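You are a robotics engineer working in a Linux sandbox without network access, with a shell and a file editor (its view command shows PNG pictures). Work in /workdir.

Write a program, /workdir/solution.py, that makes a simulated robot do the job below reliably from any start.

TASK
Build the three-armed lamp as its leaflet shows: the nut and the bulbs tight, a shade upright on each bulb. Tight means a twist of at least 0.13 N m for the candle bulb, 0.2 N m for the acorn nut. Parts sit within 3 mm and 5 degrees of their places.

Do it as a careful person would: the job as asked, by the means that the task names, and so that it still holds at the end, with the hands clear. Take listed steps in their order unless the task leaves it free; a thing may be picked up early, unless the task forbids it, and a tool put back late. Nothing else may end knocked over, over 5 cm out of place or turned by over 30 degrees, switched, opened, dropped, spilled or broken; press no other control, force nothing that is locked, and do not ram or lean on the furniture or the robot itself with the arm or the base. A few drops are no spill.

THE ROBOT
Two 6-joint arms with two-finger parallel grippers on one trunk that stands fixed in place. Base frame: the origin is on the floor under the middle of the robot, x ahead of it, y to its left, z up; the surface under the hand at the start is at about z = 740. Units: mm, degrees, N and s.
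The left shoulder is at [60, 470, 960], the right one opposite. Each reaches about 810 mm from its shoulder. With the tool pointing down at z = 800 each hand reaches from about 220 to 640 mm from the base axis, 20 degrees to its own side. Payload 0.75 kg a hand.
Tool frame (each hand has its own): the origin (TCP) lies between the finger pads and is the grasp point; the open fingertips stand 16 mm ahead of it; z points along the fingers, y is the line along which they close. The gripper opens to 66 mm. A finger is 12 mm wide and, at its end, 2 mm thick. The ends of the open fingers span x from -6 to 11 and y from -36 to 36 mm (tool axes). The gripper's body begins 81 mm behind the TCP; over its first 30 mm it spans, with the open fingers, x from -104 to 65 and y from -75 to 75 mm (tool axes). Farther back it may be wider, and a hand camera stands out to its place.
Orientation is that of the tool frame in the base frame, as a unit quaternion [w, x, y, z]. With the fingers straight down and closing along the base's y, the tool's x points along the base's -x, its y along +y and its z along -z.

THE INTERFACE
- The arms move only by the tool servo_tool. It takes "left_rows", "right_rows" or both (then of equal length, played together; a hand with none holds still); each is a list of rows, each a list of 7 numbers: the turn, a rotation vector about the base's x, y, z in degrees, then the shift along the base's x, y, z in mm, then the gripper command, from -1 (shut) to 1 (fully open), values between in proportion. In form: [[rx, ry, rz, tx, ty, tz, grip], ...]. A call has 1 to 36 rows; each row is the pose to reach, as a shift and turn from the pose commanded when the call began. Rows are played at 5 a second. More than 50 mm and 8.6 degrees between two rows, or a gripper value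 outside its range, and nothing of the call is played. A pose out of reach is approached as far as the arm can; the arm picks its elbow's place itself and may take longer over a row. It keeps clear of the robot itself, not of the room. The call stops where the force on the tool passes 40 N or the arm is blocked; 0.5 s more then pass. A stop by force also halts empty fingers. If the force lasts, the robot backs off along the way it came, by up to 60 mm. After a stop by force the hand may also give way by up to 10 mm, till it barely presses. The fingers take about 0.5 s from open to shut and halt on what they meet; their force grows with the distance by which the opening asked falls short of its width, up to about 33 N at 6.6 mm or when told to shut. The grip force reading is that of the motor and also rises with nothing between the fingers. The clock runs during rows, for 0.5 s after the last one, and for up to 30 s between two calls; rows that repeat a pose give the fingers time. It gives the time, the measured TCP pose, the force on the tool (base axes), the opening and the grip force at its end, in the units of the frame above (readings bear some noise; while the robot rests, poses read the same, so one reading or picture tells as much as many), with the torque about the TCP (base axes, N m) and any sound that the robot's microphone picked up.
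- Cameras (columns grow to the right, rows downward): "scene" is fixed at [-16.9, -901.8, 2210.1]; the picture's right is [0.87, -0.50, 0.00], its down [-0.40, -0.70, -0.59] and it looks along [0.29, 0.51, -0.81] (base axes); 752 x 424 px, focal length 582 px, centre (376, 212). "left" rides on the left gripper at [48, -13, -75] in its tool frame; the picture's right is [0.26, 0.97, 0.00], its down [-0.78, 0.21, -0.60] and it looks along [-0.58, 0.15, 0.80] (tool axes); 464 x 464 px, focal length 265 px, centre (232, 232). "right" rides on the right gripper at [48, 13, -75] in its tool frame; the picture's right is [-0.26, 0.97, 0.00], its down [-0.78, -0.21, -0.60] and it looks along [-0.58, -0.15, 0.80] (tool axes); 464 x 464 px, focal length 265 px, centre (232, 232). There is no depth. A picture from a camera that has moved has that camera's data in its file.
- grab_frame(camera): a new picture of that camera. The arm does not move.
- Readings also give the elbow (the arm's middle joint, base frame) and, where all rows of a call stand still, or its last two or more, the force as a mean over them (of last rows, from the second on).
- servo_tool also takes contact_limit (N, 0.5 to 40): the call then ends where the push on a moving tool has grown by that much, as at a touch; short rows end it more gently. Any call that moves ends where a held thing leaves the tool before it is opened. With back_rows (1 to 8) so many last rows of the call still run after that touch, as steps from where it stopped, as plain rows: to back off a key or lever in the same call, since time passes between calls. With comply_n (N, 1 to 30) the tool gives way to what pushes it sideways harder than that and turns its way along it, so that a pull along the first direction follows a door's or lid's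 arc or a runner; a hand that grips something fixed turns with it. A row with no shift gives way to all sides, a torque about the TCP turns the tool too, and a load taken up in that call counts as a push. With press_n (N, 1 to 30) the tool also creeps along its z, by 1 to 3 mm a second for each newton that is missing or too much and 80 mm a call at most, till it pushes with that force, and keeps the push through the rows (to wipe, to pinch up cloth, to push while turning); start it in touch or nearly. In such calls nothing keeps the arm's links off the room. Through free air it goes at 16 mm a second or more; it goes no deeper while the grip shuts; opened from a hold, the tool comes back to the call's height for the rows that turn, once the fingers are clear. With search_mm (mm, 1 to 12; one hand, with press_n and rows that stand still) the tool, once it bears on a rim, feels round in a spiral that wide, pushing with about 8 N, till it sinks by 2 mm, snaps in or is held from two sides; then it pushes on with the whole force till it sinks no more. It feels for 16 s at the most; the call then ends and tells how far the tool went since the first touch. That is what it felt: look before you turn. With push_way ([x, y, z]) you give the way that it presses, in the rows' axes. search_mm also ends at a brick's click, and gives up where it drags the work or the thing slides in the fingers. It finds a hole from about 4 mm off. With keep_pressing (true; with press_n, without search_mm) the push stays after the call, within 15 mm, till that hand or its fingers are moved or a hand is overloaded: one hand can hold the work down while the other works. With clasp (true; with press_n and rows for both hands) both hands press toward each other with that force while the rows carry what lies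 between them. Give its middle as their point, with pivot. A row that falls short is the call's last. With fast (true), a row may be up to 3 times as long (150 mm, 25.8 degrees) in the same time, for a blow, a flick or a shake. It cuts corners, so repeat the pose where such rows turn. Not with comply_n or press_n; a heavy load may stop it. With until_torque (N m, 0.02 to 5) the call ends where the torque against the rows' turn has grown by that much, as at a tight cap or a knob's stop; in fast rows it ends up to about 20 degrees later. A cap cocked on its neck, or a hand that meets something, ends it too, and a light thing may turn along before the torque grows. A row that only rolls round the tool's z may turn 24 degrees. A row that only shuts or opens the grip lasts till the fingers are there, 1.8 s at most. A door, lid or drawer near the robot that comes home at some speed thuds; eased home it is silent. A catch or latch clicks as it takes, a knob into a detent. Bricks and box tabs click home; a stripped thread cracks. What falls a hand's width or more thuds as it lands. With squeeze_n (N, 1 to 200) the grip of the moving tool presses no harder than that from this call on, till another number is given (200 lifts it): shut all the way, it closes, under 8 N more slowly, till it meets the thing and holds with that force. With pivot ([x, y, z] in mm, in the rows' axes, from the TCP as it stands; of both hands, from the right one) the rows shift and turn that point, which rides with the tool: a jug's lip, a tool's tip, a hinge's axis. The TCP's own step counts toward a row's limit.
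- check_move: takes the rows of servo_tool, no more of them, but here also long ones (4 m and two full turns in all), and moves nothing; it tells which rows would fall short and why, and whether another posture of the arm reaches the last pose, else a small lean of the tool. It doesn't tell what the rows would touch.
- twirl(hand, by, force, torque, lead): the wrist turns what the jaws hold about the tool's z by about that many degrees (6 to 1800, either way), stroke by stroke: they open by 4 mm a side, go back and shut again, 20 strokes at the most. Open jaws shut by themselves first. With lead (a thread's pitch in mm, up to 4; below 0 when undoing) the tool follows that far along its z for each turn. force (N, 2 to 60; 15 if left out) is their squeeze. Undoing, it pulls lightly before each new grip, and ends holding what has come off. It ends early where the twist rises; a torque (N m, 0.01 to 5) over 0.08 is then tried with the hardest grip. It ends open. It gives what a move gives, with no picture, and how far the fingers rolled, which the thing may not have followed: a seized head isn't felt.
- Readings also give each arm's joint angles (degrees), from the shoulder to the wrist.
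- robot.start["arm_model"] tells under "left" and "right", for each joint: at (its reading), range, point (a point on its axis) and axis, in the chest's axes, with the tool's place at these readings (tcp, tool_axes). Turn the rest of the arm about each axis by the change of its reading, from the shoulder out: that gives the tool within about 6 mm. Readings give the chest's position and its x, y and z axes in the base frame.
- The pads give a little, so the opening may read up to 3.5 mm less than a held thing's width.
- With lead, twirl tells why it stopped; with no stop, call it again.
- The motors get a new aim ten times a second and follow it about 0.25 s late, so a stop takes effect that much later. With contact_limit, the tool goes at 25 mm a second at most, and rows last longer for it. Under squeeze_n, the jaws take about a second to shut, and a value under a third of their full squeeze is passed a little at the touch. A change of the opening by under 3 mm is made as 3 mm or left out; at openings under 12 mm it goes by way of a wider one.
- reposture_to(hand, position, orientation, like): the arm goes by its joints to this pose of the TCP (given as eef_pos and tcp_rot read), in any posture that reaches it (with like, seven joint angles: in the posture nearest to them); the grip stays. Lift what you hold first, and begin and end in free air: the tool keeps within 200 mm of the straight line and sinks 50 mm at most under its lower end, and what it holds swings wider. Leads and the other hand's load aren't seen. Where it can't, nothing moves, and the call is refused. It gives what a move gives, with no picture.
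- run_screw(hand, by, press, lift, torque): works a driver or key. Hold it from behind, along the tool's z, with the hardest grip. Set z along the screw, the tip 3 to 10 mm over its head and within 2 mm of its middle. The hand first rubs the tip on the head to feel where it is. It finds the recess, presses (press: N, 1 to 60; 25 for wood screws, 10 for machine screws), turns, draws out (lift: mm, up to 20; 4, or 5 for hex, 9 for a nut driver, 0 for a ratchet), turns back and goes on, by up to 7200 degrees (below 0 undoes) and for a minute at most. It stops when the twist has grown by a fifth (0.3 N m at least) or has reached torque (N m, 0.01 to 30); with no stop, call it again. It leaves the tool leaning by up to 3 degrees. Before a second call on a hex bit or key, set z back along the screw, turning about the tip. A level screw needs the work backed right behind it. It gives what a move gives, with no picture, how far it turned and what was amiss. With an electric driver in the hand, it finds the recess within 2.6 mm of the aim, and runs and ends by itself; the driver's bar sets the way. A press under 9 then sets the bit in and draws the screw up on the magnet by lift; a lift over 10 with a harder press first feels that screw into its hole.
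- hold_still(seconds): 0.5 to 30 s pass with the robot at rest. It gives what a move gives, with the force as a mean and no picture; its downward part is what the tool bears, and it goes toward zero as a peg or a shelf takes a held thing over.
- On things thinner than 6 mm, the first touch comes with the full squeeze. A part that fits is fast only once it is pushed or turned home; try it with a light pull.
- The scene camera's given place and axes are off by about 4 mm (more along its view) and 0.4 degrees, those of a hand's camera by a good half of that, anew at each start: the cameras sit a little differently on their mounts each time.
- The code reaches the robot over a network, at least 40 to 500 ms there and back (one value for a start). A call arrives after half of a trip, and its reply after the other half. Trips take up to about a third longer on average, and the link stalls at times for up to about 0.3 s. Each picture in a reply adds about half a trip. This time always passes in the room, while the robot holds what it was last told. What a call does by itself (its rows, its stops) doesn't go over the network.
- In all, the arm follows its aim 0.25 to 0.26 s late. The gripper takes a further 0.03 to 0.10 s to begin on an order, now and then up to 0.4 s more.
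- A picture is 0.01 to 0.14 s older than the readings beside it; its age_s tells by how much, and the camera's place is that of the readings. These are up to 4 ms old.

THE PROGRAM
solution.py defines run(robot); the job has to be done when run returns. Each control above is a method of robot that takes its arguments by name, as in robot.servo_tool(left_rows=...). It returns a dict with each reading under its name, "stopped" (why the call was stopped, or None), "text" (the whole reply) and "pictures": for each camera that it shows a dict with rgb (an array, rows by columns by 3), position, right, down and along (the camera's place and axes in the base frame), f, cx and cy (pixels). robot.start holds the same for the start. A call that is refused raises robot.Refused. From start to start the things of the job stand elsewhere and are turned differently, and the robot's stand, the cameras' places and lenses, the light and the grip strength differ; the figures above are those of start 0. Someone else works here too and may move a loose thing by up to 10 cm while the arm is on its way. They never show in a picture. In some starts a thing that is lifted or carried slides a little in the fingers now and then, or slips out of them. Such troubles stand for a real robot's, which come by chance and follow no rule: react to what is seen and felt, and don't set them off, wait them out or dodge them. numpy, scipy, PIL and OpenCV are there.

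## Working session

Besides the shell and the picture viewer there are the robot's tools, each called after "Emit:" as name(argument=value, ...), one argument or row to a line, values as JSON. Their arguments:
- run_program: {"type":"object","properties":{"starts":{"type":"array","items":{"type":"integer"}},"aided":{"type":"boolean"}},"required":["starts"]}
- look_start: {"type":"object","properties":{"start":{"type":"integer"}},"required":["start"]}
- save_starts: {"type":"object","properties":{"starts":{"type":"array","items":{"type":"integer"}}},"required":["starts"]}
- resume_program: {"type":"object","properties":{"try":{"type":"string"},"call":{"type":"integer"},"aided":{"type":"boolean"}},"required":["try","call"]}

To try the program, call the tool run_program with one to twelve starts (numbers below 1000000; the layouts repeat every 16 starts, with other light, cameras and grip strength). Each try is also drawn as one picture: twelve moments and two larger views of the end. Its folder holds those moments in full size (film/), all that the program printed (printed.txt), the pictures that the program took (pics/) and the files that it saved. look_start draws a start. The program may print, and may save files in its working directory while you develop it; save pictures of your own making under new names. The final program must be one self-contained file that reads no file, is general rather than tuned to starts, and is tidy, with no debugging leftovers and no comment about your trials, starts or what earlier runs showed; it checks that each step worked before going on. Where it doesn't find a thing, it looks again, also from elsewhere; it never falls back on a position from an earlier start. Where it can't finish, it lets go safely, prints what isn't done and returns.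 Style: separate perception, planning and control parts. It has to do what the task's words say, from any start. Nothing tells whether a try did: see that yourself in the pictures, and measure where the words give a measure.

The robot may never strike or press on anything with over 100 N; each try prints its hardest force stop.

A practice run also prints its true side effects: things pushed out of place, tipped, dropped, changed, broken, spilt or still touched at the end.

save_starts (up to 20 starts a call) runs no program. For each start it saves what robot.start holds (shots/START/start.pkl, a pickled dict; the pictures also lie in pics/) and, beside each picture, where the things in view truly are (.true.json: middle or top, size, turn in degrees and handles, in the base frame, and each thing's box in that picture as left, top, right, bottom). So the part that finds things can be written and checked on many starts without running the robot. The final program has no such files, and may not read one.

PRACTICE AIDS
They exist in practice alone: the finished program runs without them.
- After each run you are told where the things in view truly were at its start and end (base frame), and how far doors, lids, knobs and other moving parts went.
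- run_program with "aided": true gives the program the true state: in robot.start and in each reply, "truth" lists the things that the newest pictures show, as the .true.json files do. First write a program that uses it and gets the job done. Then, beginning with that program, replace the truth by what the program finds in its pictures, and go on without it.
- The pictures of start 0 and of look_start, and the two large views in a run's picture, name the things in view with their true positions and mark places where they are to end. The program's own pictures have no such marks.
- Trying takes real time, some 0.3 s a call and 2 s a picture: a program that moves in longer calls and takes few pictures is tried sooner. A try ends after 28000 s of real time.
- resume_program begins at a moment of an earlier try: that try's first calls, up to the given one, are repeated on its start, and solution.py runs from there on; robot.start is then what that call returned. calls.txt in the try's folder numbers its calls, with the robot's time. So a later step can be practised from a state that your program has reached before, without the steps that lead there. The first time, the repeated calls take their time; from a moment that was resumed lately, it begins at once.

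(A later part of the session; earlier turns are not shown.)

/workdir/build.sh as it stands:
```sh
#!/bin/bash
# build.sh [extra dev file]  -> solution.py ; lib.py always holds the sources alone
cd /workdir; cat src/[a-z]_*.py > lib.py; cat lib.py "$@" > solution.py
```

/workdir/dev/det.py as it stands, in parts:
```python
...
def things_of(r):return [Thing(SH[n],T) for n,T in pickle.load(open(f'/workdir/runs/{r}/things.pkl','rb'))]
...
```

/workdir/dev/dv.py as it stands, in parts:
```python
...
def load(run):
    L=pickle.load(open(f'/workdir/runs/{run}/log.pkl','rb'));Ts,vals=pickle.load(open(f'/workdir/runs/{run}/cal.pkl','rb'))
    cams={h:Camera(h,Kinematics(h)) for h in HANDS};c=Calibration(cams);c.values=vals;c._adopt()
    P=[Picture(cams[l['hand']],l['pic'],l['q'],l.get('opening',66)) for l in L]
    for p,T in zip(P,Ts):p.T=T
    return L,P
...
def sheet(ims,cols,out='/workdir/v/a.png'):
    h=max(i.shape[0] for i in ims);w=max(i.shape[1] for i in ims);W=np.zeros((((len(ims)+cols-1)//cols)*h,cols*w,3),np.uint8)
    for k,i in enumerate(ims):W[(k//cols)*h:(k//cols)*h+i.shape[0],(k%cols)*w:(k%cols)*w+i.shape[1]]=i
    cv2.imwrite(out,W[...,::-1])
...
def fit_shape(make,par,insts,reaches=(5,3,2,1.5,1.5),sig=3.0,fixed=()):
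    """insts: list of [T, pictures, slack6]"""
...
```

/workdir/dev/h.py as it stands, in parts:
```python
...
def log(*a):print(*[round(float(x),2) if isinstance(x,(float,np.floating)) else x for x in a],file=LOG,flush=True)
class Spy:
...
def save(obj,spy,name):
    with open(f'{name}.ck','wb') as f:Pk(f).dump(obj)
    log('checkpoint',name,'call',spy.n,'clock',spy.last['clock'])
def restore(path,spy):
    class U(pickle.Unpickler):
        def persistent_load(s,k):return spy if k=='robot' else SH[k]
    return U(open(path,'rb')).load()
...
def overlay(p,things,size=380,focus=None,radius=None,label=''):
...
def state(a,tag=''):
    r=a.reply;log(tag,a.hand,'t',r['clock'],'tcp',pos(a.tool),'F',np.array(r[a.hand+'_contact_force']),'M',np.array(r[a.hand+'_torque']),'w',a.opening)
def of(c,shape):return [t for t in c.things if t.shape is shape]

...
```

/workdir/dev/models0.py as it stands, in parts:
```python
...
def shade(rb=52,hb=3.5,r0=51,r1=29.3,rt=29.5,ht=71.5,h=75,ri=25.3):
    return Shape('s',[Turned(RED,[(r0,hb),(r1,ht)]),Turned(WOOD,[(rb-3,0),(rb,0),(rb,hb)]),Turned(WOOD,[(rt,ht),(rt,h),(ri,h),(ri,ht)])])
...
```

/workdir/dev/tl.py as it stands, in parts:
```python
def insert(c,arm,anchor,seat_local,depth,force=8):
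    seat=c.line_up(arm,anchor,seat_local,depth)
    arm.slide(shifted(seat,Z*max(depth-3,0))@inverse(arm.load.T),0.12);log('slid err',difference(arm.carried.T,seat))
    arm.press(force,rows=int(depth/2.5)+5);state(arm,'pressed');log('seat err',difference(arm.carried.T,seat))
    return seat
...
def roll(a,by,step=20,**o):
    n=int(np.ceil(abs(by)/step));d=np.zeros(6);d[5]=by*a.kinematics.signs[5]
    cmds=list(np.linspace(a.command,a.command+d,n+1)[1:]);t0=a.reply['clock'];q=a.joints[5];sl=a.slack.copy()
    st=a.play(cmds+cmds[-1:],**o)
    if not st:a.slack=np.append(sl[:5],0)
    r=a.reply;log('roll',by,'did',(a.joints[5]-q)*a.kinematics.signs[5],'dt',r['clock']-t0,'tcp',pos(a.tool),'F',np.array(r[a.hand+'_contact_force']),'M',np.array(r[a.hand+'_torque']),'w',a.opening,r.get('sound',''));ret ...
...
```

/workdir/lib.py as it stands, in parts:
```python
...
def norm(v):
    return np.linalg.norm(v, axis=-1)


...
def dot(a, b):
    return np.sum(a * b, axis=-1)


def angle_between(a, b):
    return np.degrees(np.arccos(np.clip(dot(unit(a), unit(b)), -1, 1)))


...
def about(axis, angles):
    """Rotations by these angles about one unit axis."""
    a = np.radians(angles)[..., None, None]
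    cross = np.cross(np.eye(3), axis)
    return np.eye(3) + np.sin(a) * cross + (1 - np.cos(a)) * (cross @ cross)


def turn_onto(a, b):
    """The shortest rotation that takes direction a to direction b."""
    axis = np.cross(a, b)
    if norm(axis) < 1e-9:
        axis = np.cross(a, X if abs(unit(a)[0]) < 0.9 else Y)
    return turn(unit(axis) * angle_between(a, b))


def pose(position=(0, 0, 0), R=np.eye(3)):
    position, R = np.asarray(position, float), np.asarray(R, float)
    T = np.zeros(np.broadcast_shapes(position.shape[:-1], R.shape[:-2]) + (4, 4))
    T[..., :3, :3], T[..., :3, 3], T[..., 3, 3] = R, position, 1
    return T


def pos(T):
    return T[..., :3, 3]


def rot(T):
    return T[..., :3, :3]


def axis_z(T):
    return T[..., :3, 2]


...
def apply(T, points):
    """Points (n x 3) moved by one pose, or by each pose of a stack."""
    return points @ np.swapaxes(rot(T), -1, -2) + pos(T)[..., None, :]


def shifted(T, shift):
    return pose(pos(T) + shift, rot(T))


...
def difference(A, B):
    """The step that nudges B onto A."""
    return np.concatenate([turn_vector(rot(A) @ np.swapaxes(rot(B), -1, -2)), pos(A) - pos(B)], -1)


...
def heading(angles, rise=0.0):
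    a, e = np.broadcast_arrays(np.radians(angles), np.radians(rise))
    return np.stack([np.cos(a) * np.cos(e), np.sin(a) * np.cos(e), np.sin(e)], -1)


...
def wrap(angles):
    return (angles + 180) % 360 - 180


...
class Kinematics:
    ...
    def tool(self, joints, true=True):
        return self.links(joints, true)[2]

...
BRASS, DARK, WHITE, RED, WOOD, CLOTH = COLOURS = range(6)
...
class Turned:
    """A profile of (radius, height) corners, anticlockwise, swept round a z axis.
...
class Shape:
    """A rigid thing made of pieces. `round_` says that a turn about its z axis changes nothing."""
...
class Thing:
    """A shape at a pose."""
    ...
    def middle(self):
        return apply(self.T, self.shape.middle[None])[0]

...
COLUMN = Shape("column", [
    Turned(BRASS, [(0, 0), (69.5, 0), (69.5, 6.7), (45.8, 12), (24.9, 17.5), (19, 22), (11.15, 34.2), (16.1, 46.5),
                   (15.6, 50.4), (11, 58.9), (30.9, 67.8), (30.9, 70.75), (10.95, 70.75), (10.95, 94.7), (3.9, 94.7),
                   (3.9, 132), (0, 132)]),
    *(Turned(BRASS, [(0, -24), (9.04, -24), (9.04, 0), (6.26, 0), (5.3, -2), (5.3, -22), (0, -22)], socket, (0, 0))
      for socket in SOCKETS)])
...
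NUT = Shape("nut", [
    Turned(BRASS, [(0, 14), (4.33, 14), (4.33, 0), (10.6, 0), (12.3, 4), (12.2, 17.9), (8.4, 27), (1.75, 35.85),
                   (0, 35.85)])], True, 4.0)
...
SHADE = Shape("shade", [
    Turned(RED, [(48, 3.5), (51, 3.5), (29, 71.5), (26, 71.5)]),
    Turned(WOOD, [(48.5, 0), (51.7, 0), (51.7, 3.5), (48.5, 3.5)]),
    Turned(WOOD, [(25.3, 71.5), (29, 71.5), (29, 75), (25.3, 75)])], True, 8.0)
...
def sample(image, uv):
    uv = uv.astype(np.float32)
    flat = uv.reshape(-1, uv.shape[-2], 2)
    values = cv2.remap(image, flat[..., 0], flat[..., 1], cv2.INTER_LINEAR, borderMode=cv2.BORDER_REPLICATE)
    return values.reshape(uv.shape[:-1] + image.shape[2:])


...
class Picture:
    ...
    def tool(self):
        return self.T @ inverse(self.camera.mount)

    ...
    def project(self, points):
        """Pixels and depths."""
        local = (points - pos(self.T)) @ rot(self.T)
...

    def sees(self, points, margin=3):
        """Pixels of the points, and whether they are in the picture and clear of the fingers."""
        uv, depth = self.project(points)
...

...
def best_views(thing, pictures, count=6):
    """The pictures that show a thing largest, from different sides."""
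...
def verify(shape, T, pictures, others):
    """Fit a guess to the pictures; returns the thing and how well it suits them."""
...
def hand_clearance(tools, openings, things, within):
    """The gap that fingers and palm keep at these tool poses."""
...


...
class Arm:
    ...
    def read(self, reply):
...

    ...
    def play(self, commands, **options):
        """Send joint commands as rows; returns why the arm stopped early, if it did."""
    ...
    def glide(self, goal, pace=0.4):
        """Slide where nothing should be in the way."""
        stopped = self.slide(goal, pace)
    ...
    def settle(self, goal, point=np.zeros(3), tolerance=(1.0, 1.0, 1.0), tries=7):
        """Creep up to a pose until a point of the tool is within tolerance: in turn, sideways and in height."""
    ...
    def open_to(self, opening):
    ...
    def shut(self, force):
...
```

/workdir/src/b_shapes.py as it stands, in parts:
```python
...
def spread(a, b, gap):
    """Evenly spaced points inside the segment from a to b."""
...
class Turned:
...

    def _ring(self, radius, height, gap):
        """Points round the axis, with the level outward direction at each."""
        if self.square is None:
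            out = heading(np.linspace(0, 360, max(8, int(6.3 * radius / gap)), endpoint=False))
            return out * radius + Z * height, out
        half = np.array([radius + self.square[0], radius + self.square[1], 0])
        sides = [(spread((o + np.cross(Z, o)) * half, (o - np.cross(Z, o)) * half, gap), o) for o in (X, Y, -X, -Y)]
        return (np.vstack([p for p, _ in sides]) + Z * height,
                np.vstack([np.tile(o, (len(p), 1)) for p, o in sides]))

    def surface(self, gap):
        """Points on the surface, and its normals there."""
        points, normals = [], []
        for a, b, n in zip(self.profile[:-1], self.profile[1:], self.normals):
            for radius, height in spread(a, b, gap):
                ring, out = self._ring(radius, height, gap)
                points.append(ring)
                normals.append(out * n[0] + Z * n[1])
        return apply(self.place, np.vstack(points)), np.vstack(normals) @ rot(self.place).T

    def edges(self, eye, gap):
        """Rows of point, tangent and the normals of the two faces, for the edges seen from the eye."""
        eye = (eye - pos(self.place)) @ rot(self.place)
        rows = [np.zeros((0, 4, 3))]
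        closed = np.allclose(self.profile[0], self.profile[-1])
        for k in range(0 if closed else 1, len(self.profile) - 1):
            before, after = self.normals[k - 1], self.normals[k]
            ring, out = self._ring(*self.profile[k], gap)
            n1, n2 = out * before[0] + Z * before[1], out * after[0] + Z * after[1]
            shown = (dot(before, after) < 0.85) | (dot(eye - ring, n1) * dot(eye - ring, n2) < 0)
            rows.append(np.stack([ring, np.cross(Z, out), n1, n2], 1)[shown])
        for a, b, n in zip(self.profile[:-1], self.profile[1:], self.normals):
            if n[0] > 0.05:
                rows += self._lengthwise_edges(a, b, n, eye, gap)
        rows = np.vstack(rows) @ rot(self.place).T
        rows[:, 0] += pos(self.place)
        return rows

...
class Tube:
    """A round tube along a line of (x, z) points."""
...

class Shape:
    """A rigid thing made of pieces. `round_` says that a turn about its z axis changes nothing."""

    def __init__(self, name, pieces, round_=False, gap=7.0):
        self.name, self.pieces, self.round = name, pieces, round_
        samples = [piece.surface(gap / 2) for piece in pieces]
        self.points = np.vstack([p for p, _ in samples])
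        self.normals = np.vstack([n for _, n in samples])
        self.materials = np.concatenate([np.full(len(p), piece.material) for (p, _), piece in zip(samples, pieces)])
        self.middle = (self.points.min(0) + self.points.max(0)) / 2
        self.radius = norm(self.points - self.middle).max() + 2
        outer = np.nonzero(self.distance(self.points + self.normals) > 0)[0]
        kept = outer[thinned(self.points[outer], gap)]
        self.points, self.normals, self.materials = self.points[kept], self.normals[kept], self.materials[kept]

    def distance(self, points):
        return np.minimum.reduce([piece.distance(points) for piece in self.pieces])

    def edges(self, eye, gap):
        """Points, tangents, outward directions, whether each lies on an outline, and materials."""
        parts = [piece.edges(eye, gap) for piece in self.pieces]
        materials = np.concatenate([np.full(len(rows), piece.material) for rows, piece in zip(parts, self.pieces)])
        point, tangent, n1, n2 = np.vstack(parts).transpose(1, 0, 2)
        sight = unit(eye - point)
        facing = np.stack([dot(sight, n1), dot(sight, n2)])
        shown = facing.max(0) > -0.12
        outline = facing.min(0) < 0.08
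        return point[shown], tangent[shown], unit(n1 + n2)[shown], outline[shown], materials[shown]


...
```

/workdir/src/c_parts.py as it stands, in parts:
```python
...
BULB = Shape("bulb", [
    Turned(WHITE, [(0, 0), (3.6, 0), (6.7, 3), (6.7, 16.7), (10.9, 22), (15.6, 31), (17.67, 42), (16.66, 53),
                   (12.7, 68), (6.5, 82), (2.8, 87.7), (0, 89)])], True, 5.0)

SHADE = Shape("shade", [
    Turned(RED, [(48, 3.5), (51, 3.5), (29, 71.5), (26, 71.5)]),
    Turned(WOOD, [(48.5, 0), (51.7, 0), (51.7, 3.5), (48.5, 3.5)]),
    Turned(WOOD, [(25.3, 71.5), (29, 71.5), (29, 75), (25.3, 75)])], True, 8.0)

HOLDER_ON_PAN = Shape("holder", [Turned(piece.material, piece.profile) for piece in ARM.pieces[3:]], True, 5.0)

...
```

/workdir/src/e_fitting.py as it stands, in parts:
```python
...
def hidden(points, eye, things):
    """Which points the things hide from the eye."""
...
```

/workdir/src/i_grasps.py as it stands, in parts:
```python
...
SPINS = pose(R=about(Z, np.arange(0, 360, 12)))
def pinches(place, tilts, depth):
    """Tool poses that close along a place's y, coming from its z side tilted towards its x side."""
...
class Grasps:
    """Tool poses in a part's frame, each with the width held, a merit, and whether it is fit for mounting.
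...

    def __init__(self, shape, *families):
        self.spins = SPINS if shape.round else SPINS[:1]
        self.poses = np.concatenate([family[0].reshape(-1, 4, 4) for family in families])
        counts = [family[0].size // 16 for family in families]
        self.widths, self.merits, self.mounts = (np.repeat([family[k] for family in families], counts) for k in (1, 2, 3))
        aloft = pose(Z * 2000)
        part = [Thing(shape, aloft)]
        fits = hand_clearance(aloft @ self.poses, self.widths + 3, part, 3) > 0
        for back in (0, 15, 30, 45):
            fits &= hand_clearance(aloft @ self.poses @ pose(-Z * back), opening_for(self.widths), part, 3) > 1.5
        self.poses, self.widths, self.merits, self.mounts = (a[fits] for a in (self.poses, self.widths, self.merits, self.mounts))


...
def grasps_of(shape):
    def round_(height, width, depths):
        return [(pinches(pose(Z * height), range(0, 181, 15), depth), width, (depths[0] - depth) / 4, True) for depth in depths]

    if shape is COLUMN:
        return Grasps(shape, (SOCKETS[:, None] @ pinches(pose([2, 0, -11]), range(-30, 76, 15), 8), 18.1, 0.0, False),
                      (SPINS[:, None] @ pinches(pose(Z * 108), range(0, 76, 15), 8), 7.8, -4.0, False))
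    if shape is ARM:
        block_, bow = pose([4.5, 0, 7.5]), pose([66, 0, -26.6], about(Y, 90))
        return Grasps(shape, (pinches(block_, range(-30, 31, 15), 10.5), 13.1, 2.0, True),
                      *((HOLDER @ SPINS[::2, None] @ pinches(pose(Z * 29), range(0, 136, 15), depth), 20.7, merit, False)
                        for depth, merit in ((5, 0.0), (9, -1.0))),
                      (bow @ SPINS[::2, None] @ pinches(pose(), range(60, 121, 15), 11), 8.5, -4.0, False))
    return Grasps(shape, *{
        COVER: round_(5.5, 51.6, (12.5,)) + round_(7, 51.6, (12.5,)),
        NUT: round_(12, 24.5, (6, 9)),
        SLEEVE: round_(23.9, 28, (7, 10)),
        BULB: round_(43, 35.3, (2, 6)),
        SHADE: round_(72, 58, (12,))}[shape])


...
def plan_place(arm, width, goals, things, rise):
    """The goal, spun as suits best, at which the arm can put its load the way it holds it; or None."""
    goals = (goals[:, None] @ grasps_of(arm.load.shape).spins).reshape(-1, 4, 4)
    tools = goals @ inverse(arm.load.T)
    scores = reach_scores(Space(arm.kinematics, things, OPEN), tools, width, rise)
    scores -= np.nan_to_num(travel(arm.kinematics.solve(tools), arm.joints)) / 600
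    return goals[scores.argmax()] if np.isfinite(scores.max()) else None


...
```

```bash
cd /workdir; cat >> dev/tl.py <<'E'
def pin(a):
    T=a.kinematics.tool(a.command,False);x,y,z,w=Rotation.from_matrix(rot(T)).as_quat();t0=a.reply['clock'];b=a.tool
    r=a.robot.reposture_to(hand=a.hand,position=[float(v) for v in pos(T)],orientation=[float(v) for v in (w,x,y,z)],like=[float(v) for v in np.insert(a.joints,2,0)])
    a.read(r);a.aim=rot(T);a.slack=np.zeros(6);log('pin',r['clock']-t0,difference(a.tool,b))
def truth(a,*names,full=False):
    r=a.robot.grab_frame(camera='left' if a.hand=='right' else 'right')
    log('    truth',*[(t if full else (np.array(t['centre']),t.get('turn',t.get('yaw',t.get('turned'))))) for t in r['truth'] if any(n in t['name'] for n in names)])
E
cat > dev/t3.py <<'E'
@guarded
def run(robot):
    spy=Spy(robot,270);c=restore('/workdir/runs/014_start5/f5.ck',spy);col=of(c,COLUMN)[0];t=of(c,NUT)[0];a=c.arms[0];s=a.kinematics.signs[5]
    for x in c.arms:x.aim=rot(x.kinematics.tool(x.joints,False))
    truth(a,'nut',full=True)
    a.open_to(50);a.glide(shifted(a.tool,Z*30));pin(a)
    for by in (160,160,-160,-160):roll(a,by,23);log(a.joints)
    R=turn_onto(axis_z(a.tool),-Z)@rot(a.tool);T=pose(pos(t.T)+Z*18,R);a.glide(T);log('miss',a.settle(T,tolerance=(1.,1.,1.)),difference(a.tool,T))
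    a.shut(200);state(a,'shut');save(c,spy,'a')
E
./build.sh dev/h.py dev/tl.py dev/t3.py
```

```text
(no output)
```

Emit:
resume_program(
  try="014_start5",
  call=270,
  aided=true,
)

```text
start 5: the program ran to its end; ended at 491 s after 12 calls; force stops 0; side effects: bra nut is still touched; picture: runs/016_start5/film.png
truly, at the start (base frame, mm): lamp column middle [466.0, 77.0, 807.0], turned 178.0 degrees; lamp arm middle [508.0, 343.0, 805.0], turned 70.0 degrees; candle sleeve middle [390.0, -324.0, 764.0], turned 154.0 degrees; small red shade middle [609.0, -153.0, 778.0], turned 13.0 degrees; lamp arm middle [570.0, 320.0, 805.0], turned 70.0 degrees; candle sleeve middle [617.0, 20.0, 764.0], turned 120.0 degrees; small red shade middle [682.0, -345.0, 778.0], turned -16.0 degrees; lamp arm middle [415.0, 491.0, 783.0], turned -160.0 degrees; candle sleeve middle [569.0, -274.0, 764.0], turned -145.0 degrees; small red shade middle [480.0, -250.0, 778.0], turned -90.0 degrees; column cover middle [443.0, -146.0, 748.0], turned 130.0 degrees; candle bulb middle [363.0, 193.0, 757.0], turned -79.0 degrees; candle bulb middle [316.0, 305.0, 757.0], turned -125.0 degrees; candle bulb middle [627.0, 161.0, 757.0], turned -66.0 degrees; acorn nut middle [446.0, -68.0, 753.0], turned -37.0 degrees; sleeve board middle [370.0, -185.0, 753.0], turned -90.0 degrees
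truly, at the end (base frame, mm): lamp column middle [363.0, 26.0, 807.0], turned -177.0 degrees; lamp arm middle [424.0, 66.0, 845.0], turned 33.0 degrees; small red shade middle [609.0, -153.0, 778.0], turned 13.0 degrees; lamp arm middle [297.0, 59.0, 845.0], turned 153.0 degrees; candle sleeve middle [617.0, 20.0, 764.0], turned 120.0 degrees; small red shade middle [682.0, -345.0, 778.0], turned -16.0 degrees; lamp arm middle [367.0, -48.0, 845.0], turned -87.0 degrees; candle sleeve middle [569.0, -274.0, 764.0], turned -145.0 degrees; small red shade middle [480.0, -250.0, 778.0], turned -90.0 degrees; column cover middle [363.0, 26.0, 857.0], turned 145.0 degrees; candle bulb middle [363.0, 193.0, 757.0], turned -79.0 degrees; candle bulb middle [316.0, 305.0, 757.0], turned -125.0 degrees; candle bulb middle [627.0, 161.0, 757.0], turned -66.0 degrees; acorn nut middle [363.0, 26.0, 885.0], turned -51.0 degrees; sleeve board middle [370.0, -185.0, 753.0], turned -90.0 degrees; bulb rack middle [385.0, 340.0, 751.0], turned -90.0 degrees
```

```bash
cd /workdir; cut -c1-500 runs/016_start5/log.txt | sed 's/reg \[.*//' | grep -v '^ *$' | head -80
```

```text
    truth {'name': 'acorn nut', 'centre': [363.0, 26.0, 885.0], 'size': [26.0, 26.0, 36.0], 'yaw': -52.0, 'tilt': 0, 'foot_top_z': [867.0, 903.0]}
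   call 274 reposture_to {'hand': 'left', 'position': [360.3887428667521, 20.69531945763397, 927.2688809894778], 'orientation': [0.004218105641286509, 0.7827974635539213, -0.6221483542001369, 0.01190646901507763], 'like': [55.989457676245635, 40.02766320870119, 0.0, 56.1145038937775, -0.025468381862728512, 83.33101319376141, 159.2636802626325]} | None | 
pin 0.8 [-0.14  0.02 -0.04 -0.09 -0.41  0.1 ]
roll 160 did 159.29 dt 2.2 tcp [358.03  26.06 916.96] F [-2.8  4.8 -0.5] M [-0.08 -0.01  0.07] w 50.4 
[55.99 40.2  56.14  0.1  83.69 -0.09]
roll 160 did 160.18 dt 2.2 tcp [357.73  26.08 916.45] F [-4.2  5.8 -0.6] M [-0.02  0.    0.07] w 50.4 
[  56.03   40.21   56.23    0.05   83.63 -160.26]
roll -160 did -159.08 dt 2.2 tcp [358.32  26.   916.35] F [-3.   6.2 -0.6] M [-0.06  0.03 -0.07] w 50.4 
[56.05 40.25 56.17 -0.14 83.58 -1.18]
roll -160 did -159.81 dt 2.2 tcp [357.93  25.27 916.04] F [-0.3  1.4  0.5] M [ 0.03 -0.01 -0.1 ] w 50.4 
[ 56.07  40.26  56.21   0.03  83.42 158.63]
miss 0.82 [ 0.26  0.08  0.27 -0.29  0.77  0.44]
shut left t 490.9 tcp [358.9   26.34 886.52] F [ 0.9 -3.5  0.5] M [ 0.14 -0.06  0.09] w 24.8
checkpoint a call 282 clock 490.9
```

```bash
cd /workdir; cat > dev/t3.py <<'E'
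def step(a,by,st,**o):
    n=int(np.ceil(abs(by)/st));d=np.zeros(6);d[5]=by*a.kinematics.signs[5]
    cmds=list(np.linspace(a.command,a.command+d,n+1)[1:]);q=a.joints[5];sl=a.slack.copy()
    stop=a.play(cmds+cmds[-1:],**o);a.slack=np.append(sl[:5],0);r=a.reply
    tr={t['name']:t for t in a.robot.grab_frame(camera='right')['truth']};n,k=tr['acorn nut'],tr['lamp column']
    log(by,'q6',a.joints[5],'tcp',pos(a.tool),'F',np.array(r['left_contact_force']),'Mz',r['left_torque'][2],'w',a.opening,'nut',n['yaw'],n['centre'][2],'sum',wrap(n['yaw']-a.joints[5]),'col',k['centre'][:2],k['yaw'],stop or '');return stop
@guarded
def run(robot):
    spy=Spy(robot,282);c=restore('/workdir/runs/016_start5/a.ck',spy);col=of(c,COLUMN)[0];t=of(c,NUT)[0];a=c.arms[0];s=a.kinematics.signs[5]
    for k in range(4):step(a,80,20,until_torque=0.1)
    a.open_to(38);roll(a,-320,23);a.shut(200);save(c,spy,'a')
    for k in range(30):
        if step(a,20 if k<6 else 8,10 if k<6 else 2,until_torque=0.1):break
    save(c,spy,'b')
    for k in range(12):step(a,2,1)
E
./build.sh dev/h.py dev/tl.py dev/t3.py
```

```text
(no output)
```

Emit:
resume_program(
  try="016_start5",
  call=282,
  aided=true,
)

```text
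start 5: the program ran to its end; ended at 546 s after 63 calls; force stops 0; side effects: bra nut is still touched; picture: runs/017_start5/film.png
truly, at the start (base frame, mm): lamp column middle [466.0, 77.0, 807.0], turned 178.0 degrees; lamp arm middle [508.0, 343.0, 805.0], turned 70.0 degrees; candle sleeve middle [390.0, -324.0, 764.0], turned 154.0 degrees; small red shade middle [609.0, -153.0, 778.0], turned 13.0 degrees; lamp arm middle [570.0, 320.0, 805.0], turned 70.0 degrees; candle sleeve middle [617.0, 20.0, 764.0], turned 120.0 degrees; small red shade middle [682.0, -345.0, 778.0], turned -16.0 degrees; lamp arm middle [415.0, 491.0, 783.0], turned -160.0 degrees; candle sleeve middle [569.0, -274.0, 764.0], turned -145.0 degrees; small red shade middle [480.0, -250.0, 778.0], turned -90.0 degrees; column cover middle [443.0, -146.0, 748.0], turned 130.0 degrees; candle bulb middle [363.0, 193.0, 757.0], turned -79.0 degrees; candle bulb middle [316.0, 305.0, 757.0], turned -125.0 degrees; candle bulb middle [627.0, 161.0, 757.0], turned -66.0 degrees; acorn nut middle [446.0, -68.0, 753.0], turned -37.0 degrees; sleeve board middle [370.0, -185.0, 753.0], turned -90.0 degrees
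truly, at the end (base frame, mm): lamp column middle [363.0, 26.0, 807.0], turned -177.0 degrees; lamp arm middle [424.0, 65.0, 846.0], turned 33.0 degrees; small red shade middle [609.0, -153.0, 778.0], turned 13.0 degrees; lamp arm middle [298.0, 59.0, 847.0], turned 153.0 degrees; candle sleeve middle [617.0, 20.0, 764.0], turned 120.0 degrees; small red shade middle [682.0, -345.0, 778.0], turned -16.0 degrees; lamp arm middle [367.0, -47.0, 846.0], turned -87.0 degrees; candle sleeve middle [569.0, -274.0, 764.0], turned -145.0 degrees; small red shade middle [480.0, -250.0, 778.0], turned -90.0 degrees; column cover middle [363.0, 26.0, 857.0], turned 142.0 degrees; candle bulb middle [363.0, 193.0, 757.0], turned -79.0 degrees; candle bulb middle [316.0, 305.0, 757.0], turned -125.0 degrees; candle bulb middle [627.0, 161.0, 757.0], turned -66.0 degrees; acorn nut middle [363.0, 26.0, 883.0], turned 172.0 degrees; sleeve board middle [370.0, -185.0, 753.0], turned -90.0 degrees; bulb rack middle [385.0, 340.0, 751.0], turned -90.0 degrees
```

```bash
cd /workdir; cut -c1-240 runs/017_start5/log.txt | sed 's/reg \[.*//' | grep -v '^ *$' | head -80
```

```text
80 q6 78.63 tcp [360.6   25.54 886.21] F [ 2.1 -4.6 -0.2] Mz 0.14 w 24.8 nut -131.0 884.0 sum 150.37 col [363.0, 26.0] -177.0 
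80 q6 -1.19 tcp [359.9   23.85 886.29] F [-1.2 -1.2 -4.3] Mz 0.08 w 24.8 nut 149.0 884.0 sum 150.19 col [363.0, 26.0] -177.0 
80 q6 -81.28 tcp [358.    24.15 885.82] F [-1.9 -0.7 -3.3] Mz 0.07 w 24.8 nut 68.0 884.0 sum 149.28 col [363.0, 26.0] -177.0 
80 q6 -161.19 tcp [357.81  25.75 885.62] F [-2.   1.9 -2.8] Mz 0.12 w 24.8 nut -12.0 883.0 sum 149.19 col [363.0, 26.0] -177.0 
roll -320 did -319.41 dt 3.6 tcp [362.2   26.93 889.2 ] F [ 1.5 -3.  -0.2] M [-0.01 -0.02 -0.07] w 37.6 
checkpoint a call 293 clock 504.5
20 q6 138.8 tcp [359.2   25.25 889.2 ] F [-4.4  3.4 -1.8] Mz 0.07 w 24.4 nut -26.0 883.0 sum -164.8 col [363.0, 26.0] -177.0 
20 q6 118.61 tcp [359.41  25.14 889.11] F [ 1.8 -4.3  0.2] Mz 0.07 w 24.4 nut -46.0 883.0 sum -164.61 col [363.0, 26.0] -177.0 
20 q6 98.61 tcp [359.4   25.04 889.1 ] F [ 1.9 -3.9  1.1] Mz 0.12 w 24.4 nut -66.0 883.0 sum -164.61 col [363.0, 26.0] -177.0 
20 q6 78.89 tcp [359.4   25.13 889.01] F [-4.6  3.  -2.2] Mz 0.16 w 24.4 nut -86.0 883.0 sum -164.89 col [363.0, 26.0] -177.0 
20 q6 59.0 tcp [359.4   25.04 889.01] F [-0.5 -1.3 -0.3] Mz 0.12 w 24.4 nut -106.0 883.0 sum -165.0 col [363.0, 26.0] -177.0 
20 q6 38.9 tcp [359.4   24.94 888.92] F [-3.2  2.7 -2.4] Mz 0.12 w 24.4 nut -126.0 883.0 sum -164.9 col [363.0, 26.0] -177.0 
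8 q6 31.09 tcp [359.4   24.94 888.9 ] F [-0.9 -0.9 -1.7] Mz 0.14 w 24.4 nut -133.0 883.0 sum -164.09 col [363.0, 26.0] -177.0 
8 q6 22.41 tcp [359.5   24.85 888.79] F [ 2.5 -6.3  0.1] Mz 0.14 w 24.4 nut -142.0 883.0 sum -164.41 col [363.0, 26.0] -177.0 
8 q6 14.7 tcp [359.3   24.85 888.9 ] F [-0.7 -0.9 -0.2] Mz 0.13 w 24.4 nut -150.0 883.0 sum -164.7 col [363.0, 26.0] -177.0 
8 q6 7.01 tcp [359.4   24.75 888.8 ] F [-0.4 -2.8 -0.2] Mz 0.16 w 24.4 nut -157.0 883.0 sum -164.01 col [363.0, 26.0] -177.0 
8 q6 -1.38 tcp [359.31  24.83 888.81] F [ 0.1 -1.7  0.6] Mz 0.18 w 24.4 nut -165.0 883.0 sum -163.62 col [363.0, 26.0] -177.0 
8 q6 -9.1 tcp [359.3   24.83 888.81] F [-1.4 -1.2  0.5] Mz 0.19 w 24.4 nut -172.0 883.0 sum -162.9 col [363.0, 26.0] -177.0 
8 q6 -16.95 tcp [359.31  24.93 888.91] F [ 0.3 -3.   0.5] Mz 0.31 w 24.8 nut -179.0 883.0 sum -162.05 col [363.0, 26.0] -177.0 
   call 320 servo_tool {'until_torque': 0.1} | stopped in row 5 (left hand): the torque grew by the amount asked; the commanded pose is now the measured one | left joints allow a turn about the tool's z of: [150.0, -190.0] / stopped in row 
8 q6 -24.0 tcp [359.2   25.04 888.9 ] F [-0.7  1.1 -0.5] Mz -0.05 w 24.8 nut 176.0 883.0 sum -160.0 col [363.0, 26.0] -177.0 stopped in row 5 (left hand): the torque grew by the amount asked; the commanded pose is now the measured one
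checkpoint b call 321 clock 530.1
2 q6 -24.84 tcp [359.2   25.24 888.91] F [-2.2  2.   0. ] Mz 0.39 w 24.8 nut 176.0 883.0 sum -159.16 col [363.0, 26.0] -177.0 
2 q6 -26.45 tcp [359.2   25.34 888.91] F [-1.5  1.4  0.8] Mz 0.42 w 24.8 nut 175.0 883.0 sum -158.55 col [363.0, 26.0] -177.0 
2 q6 -28.67 tcp [359.22  25.81 888.82] F [-0.5 -0.8 -0.4] Mz 0.43 w 24.8 nut 175.0 883.0 sum -156.33 col [363.0, 26.0] -177.0 
2 q6 -30.77 tcp [359.31  26.01 888.82] F [ 0.4 -1.2  5.3] Mz 0.47 w 24.8 nut 174.0 883.0 sum -155.23 col [363.0, 26.0] -177.0 
2 q6 -32.6 tcp [359.4   26.23 888.83] F [ 0.7 -1.5  3.3] Mz 0.46 w 25.2 nut 173.0 883.0 sum -154.4 col [363.0, 26.0] -177.0 
2 q6 -34.82 tcp [359.21  26.61 888.83] F [0.  0.1 2.7] Mz 0.43 w 25.2 nut 173.0 883.0 sum -152.18 col [363.0, 26.0] -177.0 
2 q6 -37.1 tcp [359.4   27.02 888.83] F [-0.5 -1.   3.3] Mz 0.37 w 25.2 nut 173.0 883.0 sum -149.9 col [363.0, 26.0] -177.0 
2 q6 -38.8 tcp [359.59  27.23 888.73] F [-2.2  3.4  1.6] Mz 0.3 w 25.2 nut 172.0 883.0 sum -149.2 col [363.0, 26.0] -177.0 
2 q6 -41.23 tcp [359.88  27.62 888.74] F [-1.9  2.5  2. ] Mz 0.17 w 25.2 nut 172.0 883.0 sum -146.77 col [363.0, 26.0] -177.0 
2 q6 -43.72 tcp [360.18  28.73 888.84] F [-4.1  8.2  0.5] Mz 0.04 w 24.4 nut 172.0 883.0 sum -144.28 col [363.0, 26.0] -177.0 
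2 q6 -45.7 tcp [360.58  29.11 888.85] F [-0.9  4.1  1.9] Mz 0.15 w 24.0 nut 172.0 883.0 sum -142.3 col [363.0, 26.0] -177.0 
2 q6 -47.63 tcp [360.98  29.59 888.76] F [-2.1  4.8  2.3] Mz 0.17 w 24.0 nut 172.0 883.0 sum -140.37 col [363.0, 26.0] -177.0 
```

```bash
cd /workdir; cat > /tmp/d1.py <<'E'
from dev.det import *
C=[]
for r in ['006_start5','006_start0','006_start8','006_start9','006_start2','006_start3']:
    L,P=load(r)
    for t in things_of(r):
        if t.shape is SHADE:
            top=pos(t.T)+Z*72
            for p in P:
                d=pos(p.T)-top
                if p.sees(apply(t.T,heading(np.arange(0,360,40))*30+Z*72))[1].all():C.append((norm(d)*(1+angle_between(d,Z)/60),norm(d),angle_between(d,Z),p,t))
C.sort(key=lambda c:c[0])
sheet([overlay(p,[t],380,focus=pos(t.T)+Z*60,radius=42,label=f'{d:.0f} {a:.0f}') for _,d,a,p,t in C[:8]],4)
E
python /tmp/d1.py
```

```text
(no output)
```

View /workdir/v/a.png

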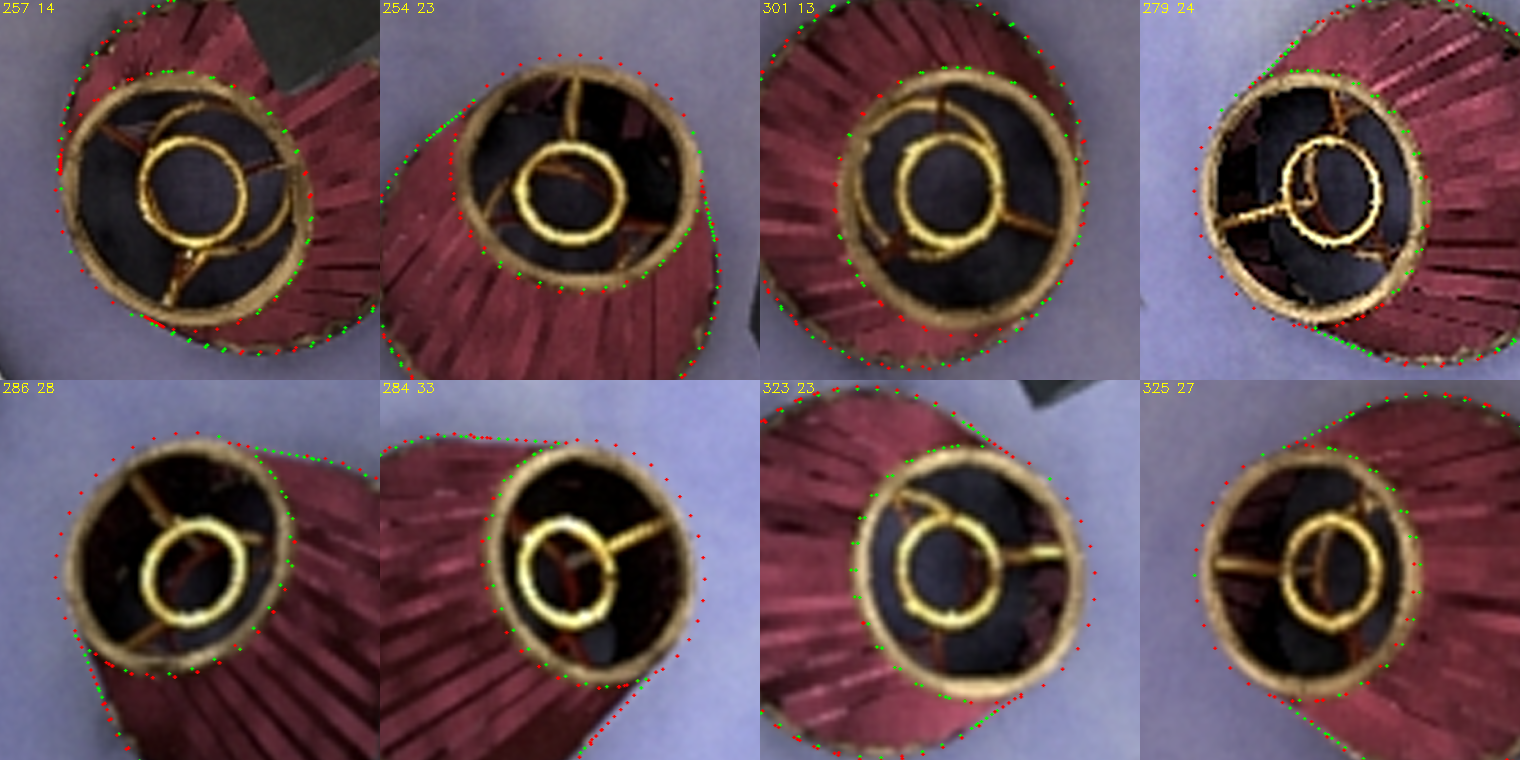

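```bash
cd /workdir; cat > /tmp/d1.py <<'E'
from dev.det import *
def ring(r,z,w):return Turned(BRASS,[(r-w,z),(r,z-w),(r+w,z),(r,z+w),(r-w,z)])
def make(rb=51.3,rt=27,h=75,rim=3.5,ri=23.5,r1=11.7,z1=66,r2=19.5,z2=36,cb=50.5,ct=27):
    return Shape("shade",[Turned(RED,[(cb-3,rim),(cb,rim),(ct,h-rim),(ct-3,h-rim)]),Turned(WOOD,[(rb-3,0),(rb,0),(rb,rim),(rb-3,rim)]),Turned(WOOD,[(ri,h-rim),(rt,h-rim),(rt,h),(ri,h),(ri,h-rim)]),ring(r1,z1,1.2),ring(r2,z2,1.2)],True,8.0)
I=[]
for r in ['006_start5','006_start0','006_start8','006_start9','006_start2','006_start3']:
    L,P=load(r)
    for t in things_of(r):
        if t.shape is SHADE and t.middle[0]<640:
            I.append([pose(np.append(pos(t.T)[:2],740.2)),[p for p in best_views(t,P,6)],(0.1,0.1,0.1,3,3,0.3)])
import io,contextlib
par=defs(make)
for k in range(2):
    b=io.StringIO()
    with contextlib.redirect_stdout(b):sh=fit_shape(make,par,I,(4,3,2,1.5),fixed=('rim',))
    print(b.getvalue().split('\n')[0])
ims=[]
for T,ps,_ in I[:4]:
    for p in ps[:2]:ims.append(overlay(p,[Thing(sh,T)],380,radius=55))
sheet(ims,4)
E
time python /tmp/d1.py
```

```text
rb=51.83(0.04), rt=28.01(0.03), h=74.70(0.07), ri=25.10(0.04), r1=11.94(0.03), z1=59.79(0.08), r2=19.14(0.08), z2=33.32(0.20), cb=49.75(0.04), ct=28.62(0.06) inl 0.58
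rb=51.91(0.04), rt=27.99(0.03), h=74.29(0.07), ri=25.10(0.03), r1=11.94(0.03), z1=59.32(0.08), r2=19.10(0.08), z2=29.90(0.20), cb=49.63(0.04), ct=28.56(0.06) inl 0.58
real	0m29.337s
user	0m30.025s
sys	0m0.655s
```

View /workdir/v/a.png

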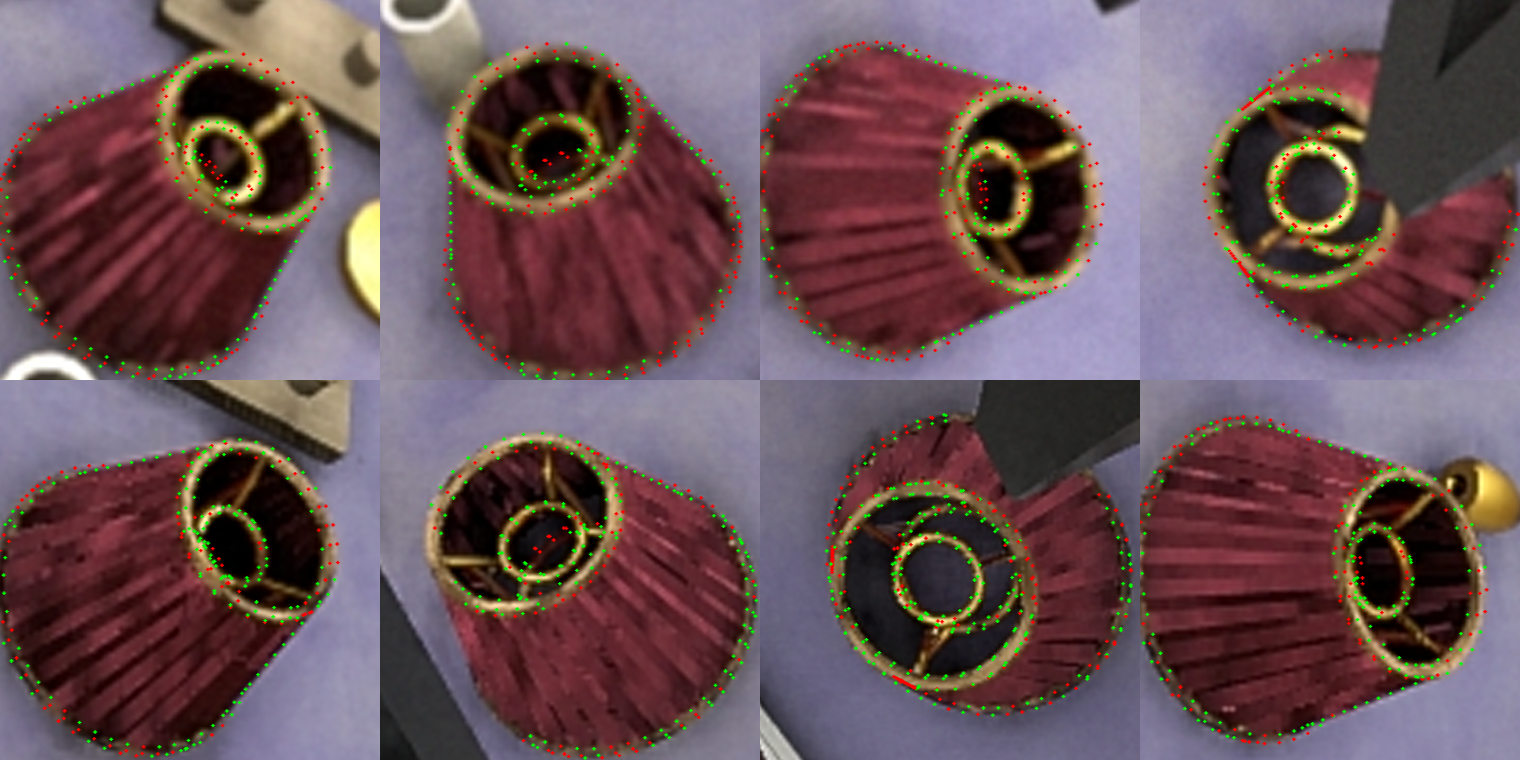

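```bash
cd /workdir; python - <<'E'
s=open('src/c_parts.py').read()
a=s.index('SHADE = Shape');b=s.index('HOLDER_ON_PAN')
s=s[:a]+'''SHADE = Shape("shade", [
    Turned(RED, [(48, 2.5), (50, 2.5), (27.9, 72.5), (25.9, 72.5)]), ring(WOOD, 50.2, 1.6, 1.6), ring(WOOD, 26.6, 73.6, 1.6),
    ring(BRASS, 11.9, 59.4, 1.1), ring(BRASS, 19.1, 30, 1.1)], True, 8.0)
SPOKE = np.array([[13, 0, 60.5], [25.5, 0, 72.5]])

'''+s[b:]
open('src/c_parts.py','w').write(s)
s=open('src/b_shapes.py').read()
s=s.replace('''class Shape:
    """A rigid''','''def ring(material, radius, height, thickness):
    return Turned(material, heading(np.arange(0, 361, 30))[:, :2] * thickness + [radius, height])


class Shape:
    """A rigid''')
s=s.replace('''                ring, out = self._ring(radius, height, gap)
                points.append(ring)''','''                circle, out = self._circle(radius, height, gap)
                points.append(circle)''').replace('def _ring(','def _circle(').replace('''            ring, out = self._ring(*self.profile[k], gap)''','''            circle, out = self._circle(*self.profile[k], gap)''').replace('dot(eye - ring, n1) * dot(eye - ring, n2)','dot(eye - circle, n1) * dot(eye - circle, n2)').replace('np.stack([ring, np.cross','np.stack([circle, np.cross')
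open('src/b_shapes.py','w').write(s)
s=open('src/e_fitting.py').read()
s+='''

def fit_spokes(shade, pictures):
    """The shade's pose, turned so that one of its three bright spokes lies along its x."""
    poses = shade.T @ pose(R=about(Z, np.arange(0, 360, 4)))
    points = apply(poses, spread(*SPOKE, 2.5)).reshape(-1, 3)
    total, count = np.zeros(len(points)), np.zeros(len(points))
    for picture in pictures:
        seen = picture.sees(points)[1] & ~hidden(points, pos(picture.T), [shade])
        if seen.any():
            light = np.log(sample(picture.colour, picture.project(points)[0][None])[0, :, 0] + 25)
            total, count = total + seen * (light - np.median(light[seen])), count + seen
    scores = total.reshape(3, 30, -1).sum((0, 2)) / (count.reshape(3, 30, -1).sum((0, 2)) + 5)
    return poses[ndimage.gaussian_filter1d(scores, 1, mode="wrap").argmax()]
'''
open('src/e_fitting.py','w').write(s)
s=open('src/i_grasps.py').read()
s=s.replace('''    def __init__(self, shape, *families):
        self.spins = SPINS if shape.round else SPINS[:1]
''','''    def __init__(self, shape, *families, spins=SPINS):
        self.spins = spins if shape.round else SPINS[:1]
''')
s=s.replace('''    return Grasps(shape, *{''','''    if shape is SHADE:
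        wall = pose([26.6, 0, 73.6], about(Y, -17.5) @ about(Z, -90))
        return Grasps(shape, (pinches(wall, range(-45, 46, 15), 3), 3.2, 0.0, True), spins=SPINS[[4, 5, 6, 14, 15, 16, 24, 25, 26]])
    return Grasps(shape, *{''').replace('''        BULB: round_(43, 35.3, (2, 6)),
        SHADE: round_(72, 58, (12,))}[shape])''','''        BULB: round_(43, 35.3, (2, 6))}[shape])''')
s=s.replace("goals = (goals[:, None] @ grasps_of(arm.load.shape).spins).reshape(-1, 4, 4)","goals = (goals[:, None] @ (SPINS if arm.load.shape.round else SPINS[:1])).reshape(-1, 4, 4)")
open('src/i_grasps.py','w').write(s)
E
./build.sh; cat > /tmp/d1.py <<'E'
from dev.det import *
g=grasps_of(SHADE);print(len(g.poses),angle_between(axis_z(g.poses),-Z))
al=pose(Z*2000);wall = pose([26.6, 0, 73.6], about(Y, -17.5) @ about(Z, -90));G=pinches(wall,range(-45,46,15),3)
for w in(3.2,6.2,19):print(hand_clearance(al@G,w,[Thing(SHADE,al)],3))
ims=[]
for r in ['006_start5','006_start0','006_start8','006_start9']:
    L,P=load(r)
    for t in things_of(r):
        if t.shape is SHADE:
            t,q=verify(SHADE,t.T,P,[]);V=best_views(t,P,8);t.T=fit_spokes(t,V);p=min(V,key=lambda p:angle_between(pos(p.T)-t.middle,Z))
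            sp=Shape('s',[Tube(BRASS,[(13,60.5),(25.5,72.5)],0.1)])
            ims.append(overlay(p,[t]+[Thing(sp,t.T@pose(R=about(Z,a))) for a in(0,120,240)],260,focus=pos(t.T)+Z*65,radius=36,label=f'{q:.2f}'))
sheet(ims,6)
E
python /tmp/d1.py
```

```text
0 []
[-1.66 -1.87 -1.72 -1.87 -1.87 -1.74 -1.77 -1.77 -1.74 -1.87 -1.87 -1.72 -1.87 -1.66]
[-1.52 -1.   -0.59 -0.22 -0.62 -1.62 -1.72 -1.72 -1.62 -0.62 -0.22 -0.59 -1.   -1.52]
[0.52 0.35 3.   3.   3.   2.68 0.   0.   2.68 3.   3.   3.   0.35 0.52]
```

View /workdir/v/a.png

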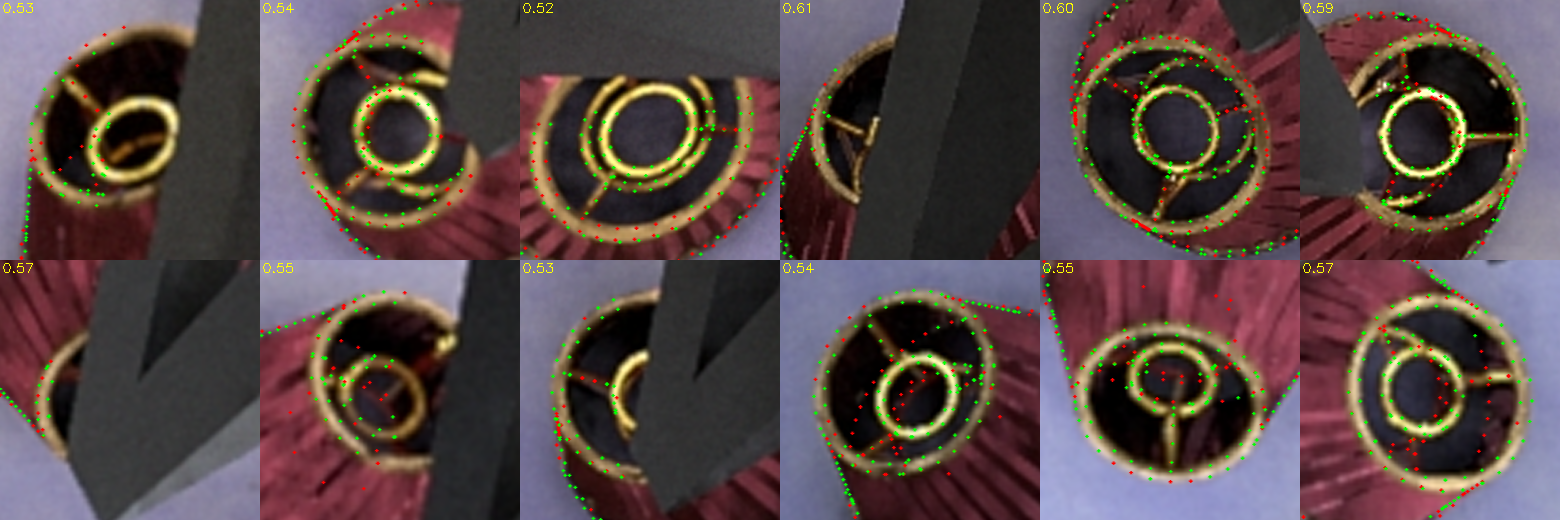

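```bash
cd /workdir; cat > /tmp/d1.py <<'E'
from dev.det import *
al=pose(Z*2000)
for r in(26,25.5):
  for d in(3,6,8):
    wall = pose([r, 0, 73.6], about(Y, -17.5) @ about(Z, -90));G=pinches(wall,range(-60,61,15),d)[:9]
    print(r,d,*[hand_clearance(al@G,w,[Thing(SHADE,al)],3).round(1) for w in(8,17)])
E
python /tmp/d1.py
```

```text
26 3 [ 0.1  1.   0.8  0.2  1.1  0.5 -0.8 -1.3 -1.2] [-0.1  0.8  0.2  3.   3.   3.   2.4  0.  -0.6]
26 6 [ 1.  -1.7 -0.9  1.   1.5  1.3 -0.2  0.  -1.6] [-1.8 -0.7  1.8  3.   3.   3.   2.4  1.1 -0.3]
26 8 [-1.7 -1.   0.2  1.1  1.7  1.8  0.4 -1.  -0.8] [-0.3 -0.2  2.3  3.   3.   3.   2.9  0.2  0.5]
25.5 3 [-0.4  0.5  0.8  0.7  1.6  1.  -0.6 -1.8 -1.2] [-0.3  0.8  0.7  3.   3.   3.   2.9 -0.1 -0.9]
25.5 6 [ 1.3 -0.4 -0.5  1.3  1.3  1.4  0.3 -0.3 -1.9] [ 1.1 -0.8  1.8  3.   3.   3.   2.6  1.1 -0.1]
25.5 8 [-1.9 -1.   0.3  1.5  1.6  1.6  0.8 -0.2 -0.1] [-0.8 -0.3  2.8  3.   3.   3.   3.   0.6  0.5]
```

```bash
cd /workdir; cat > /tmp/d1.py <<'E'
from dev.det import *
al=pose(Z*2000)
for tilt in(-60,-45,-30,0,30,45,60):
  out=[]
  for d in(4,8):
    best=(-9,)
    for r in(24,24.5,25,25.5,26):
      for s in range(-10,11,2):
        for lean in(12,17.5):
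          wall = pose([r, s, 73.6], about(Y, -lean) @ about(Z, -90));G=pinches(wall,[tilt],d)[:1]
          c=min(hand_clearance(al@G,w,[Thing(SHADE,al)],3)[0]-m for w,m in((9,0),(19,1.5)))
          if c>best[0]:best=(round(c,1),d,r,s,lean)
    out.append(best)
  print(tilt,out)
E
python /tmp/d1.py | sed 's/np.float64//g'
```

```text
-60 [((-0.0), 4, 24.5, 2, 12), ((0.5), 8, 26, -2, 17.5)]
-45 [((-0.0), 4, 24.5, 2, 17.5), ((0.3), 8, 24, -8, 12)]
-30 [((1.1), 4, 25.5, -4, 17.5), ((1.5), 8, 25, -4, 17.5)]
0 [((1.5), 4, 25.5, -2, 17.5), ((1.5), 8, 25, -4, 17.5)]
30 [((1.0), 4, 25.5, 2, 17.5), ((1.5), 8, 25, 2, 17.5)]
45 [((-0.6), 4, 25, 4, 12), ((0.9), 8, 24.5, 6, 12)]
60 [((-0.7), 4, 25, 2, 12), ((-0.5), 8, 24, -4, 12)]
```

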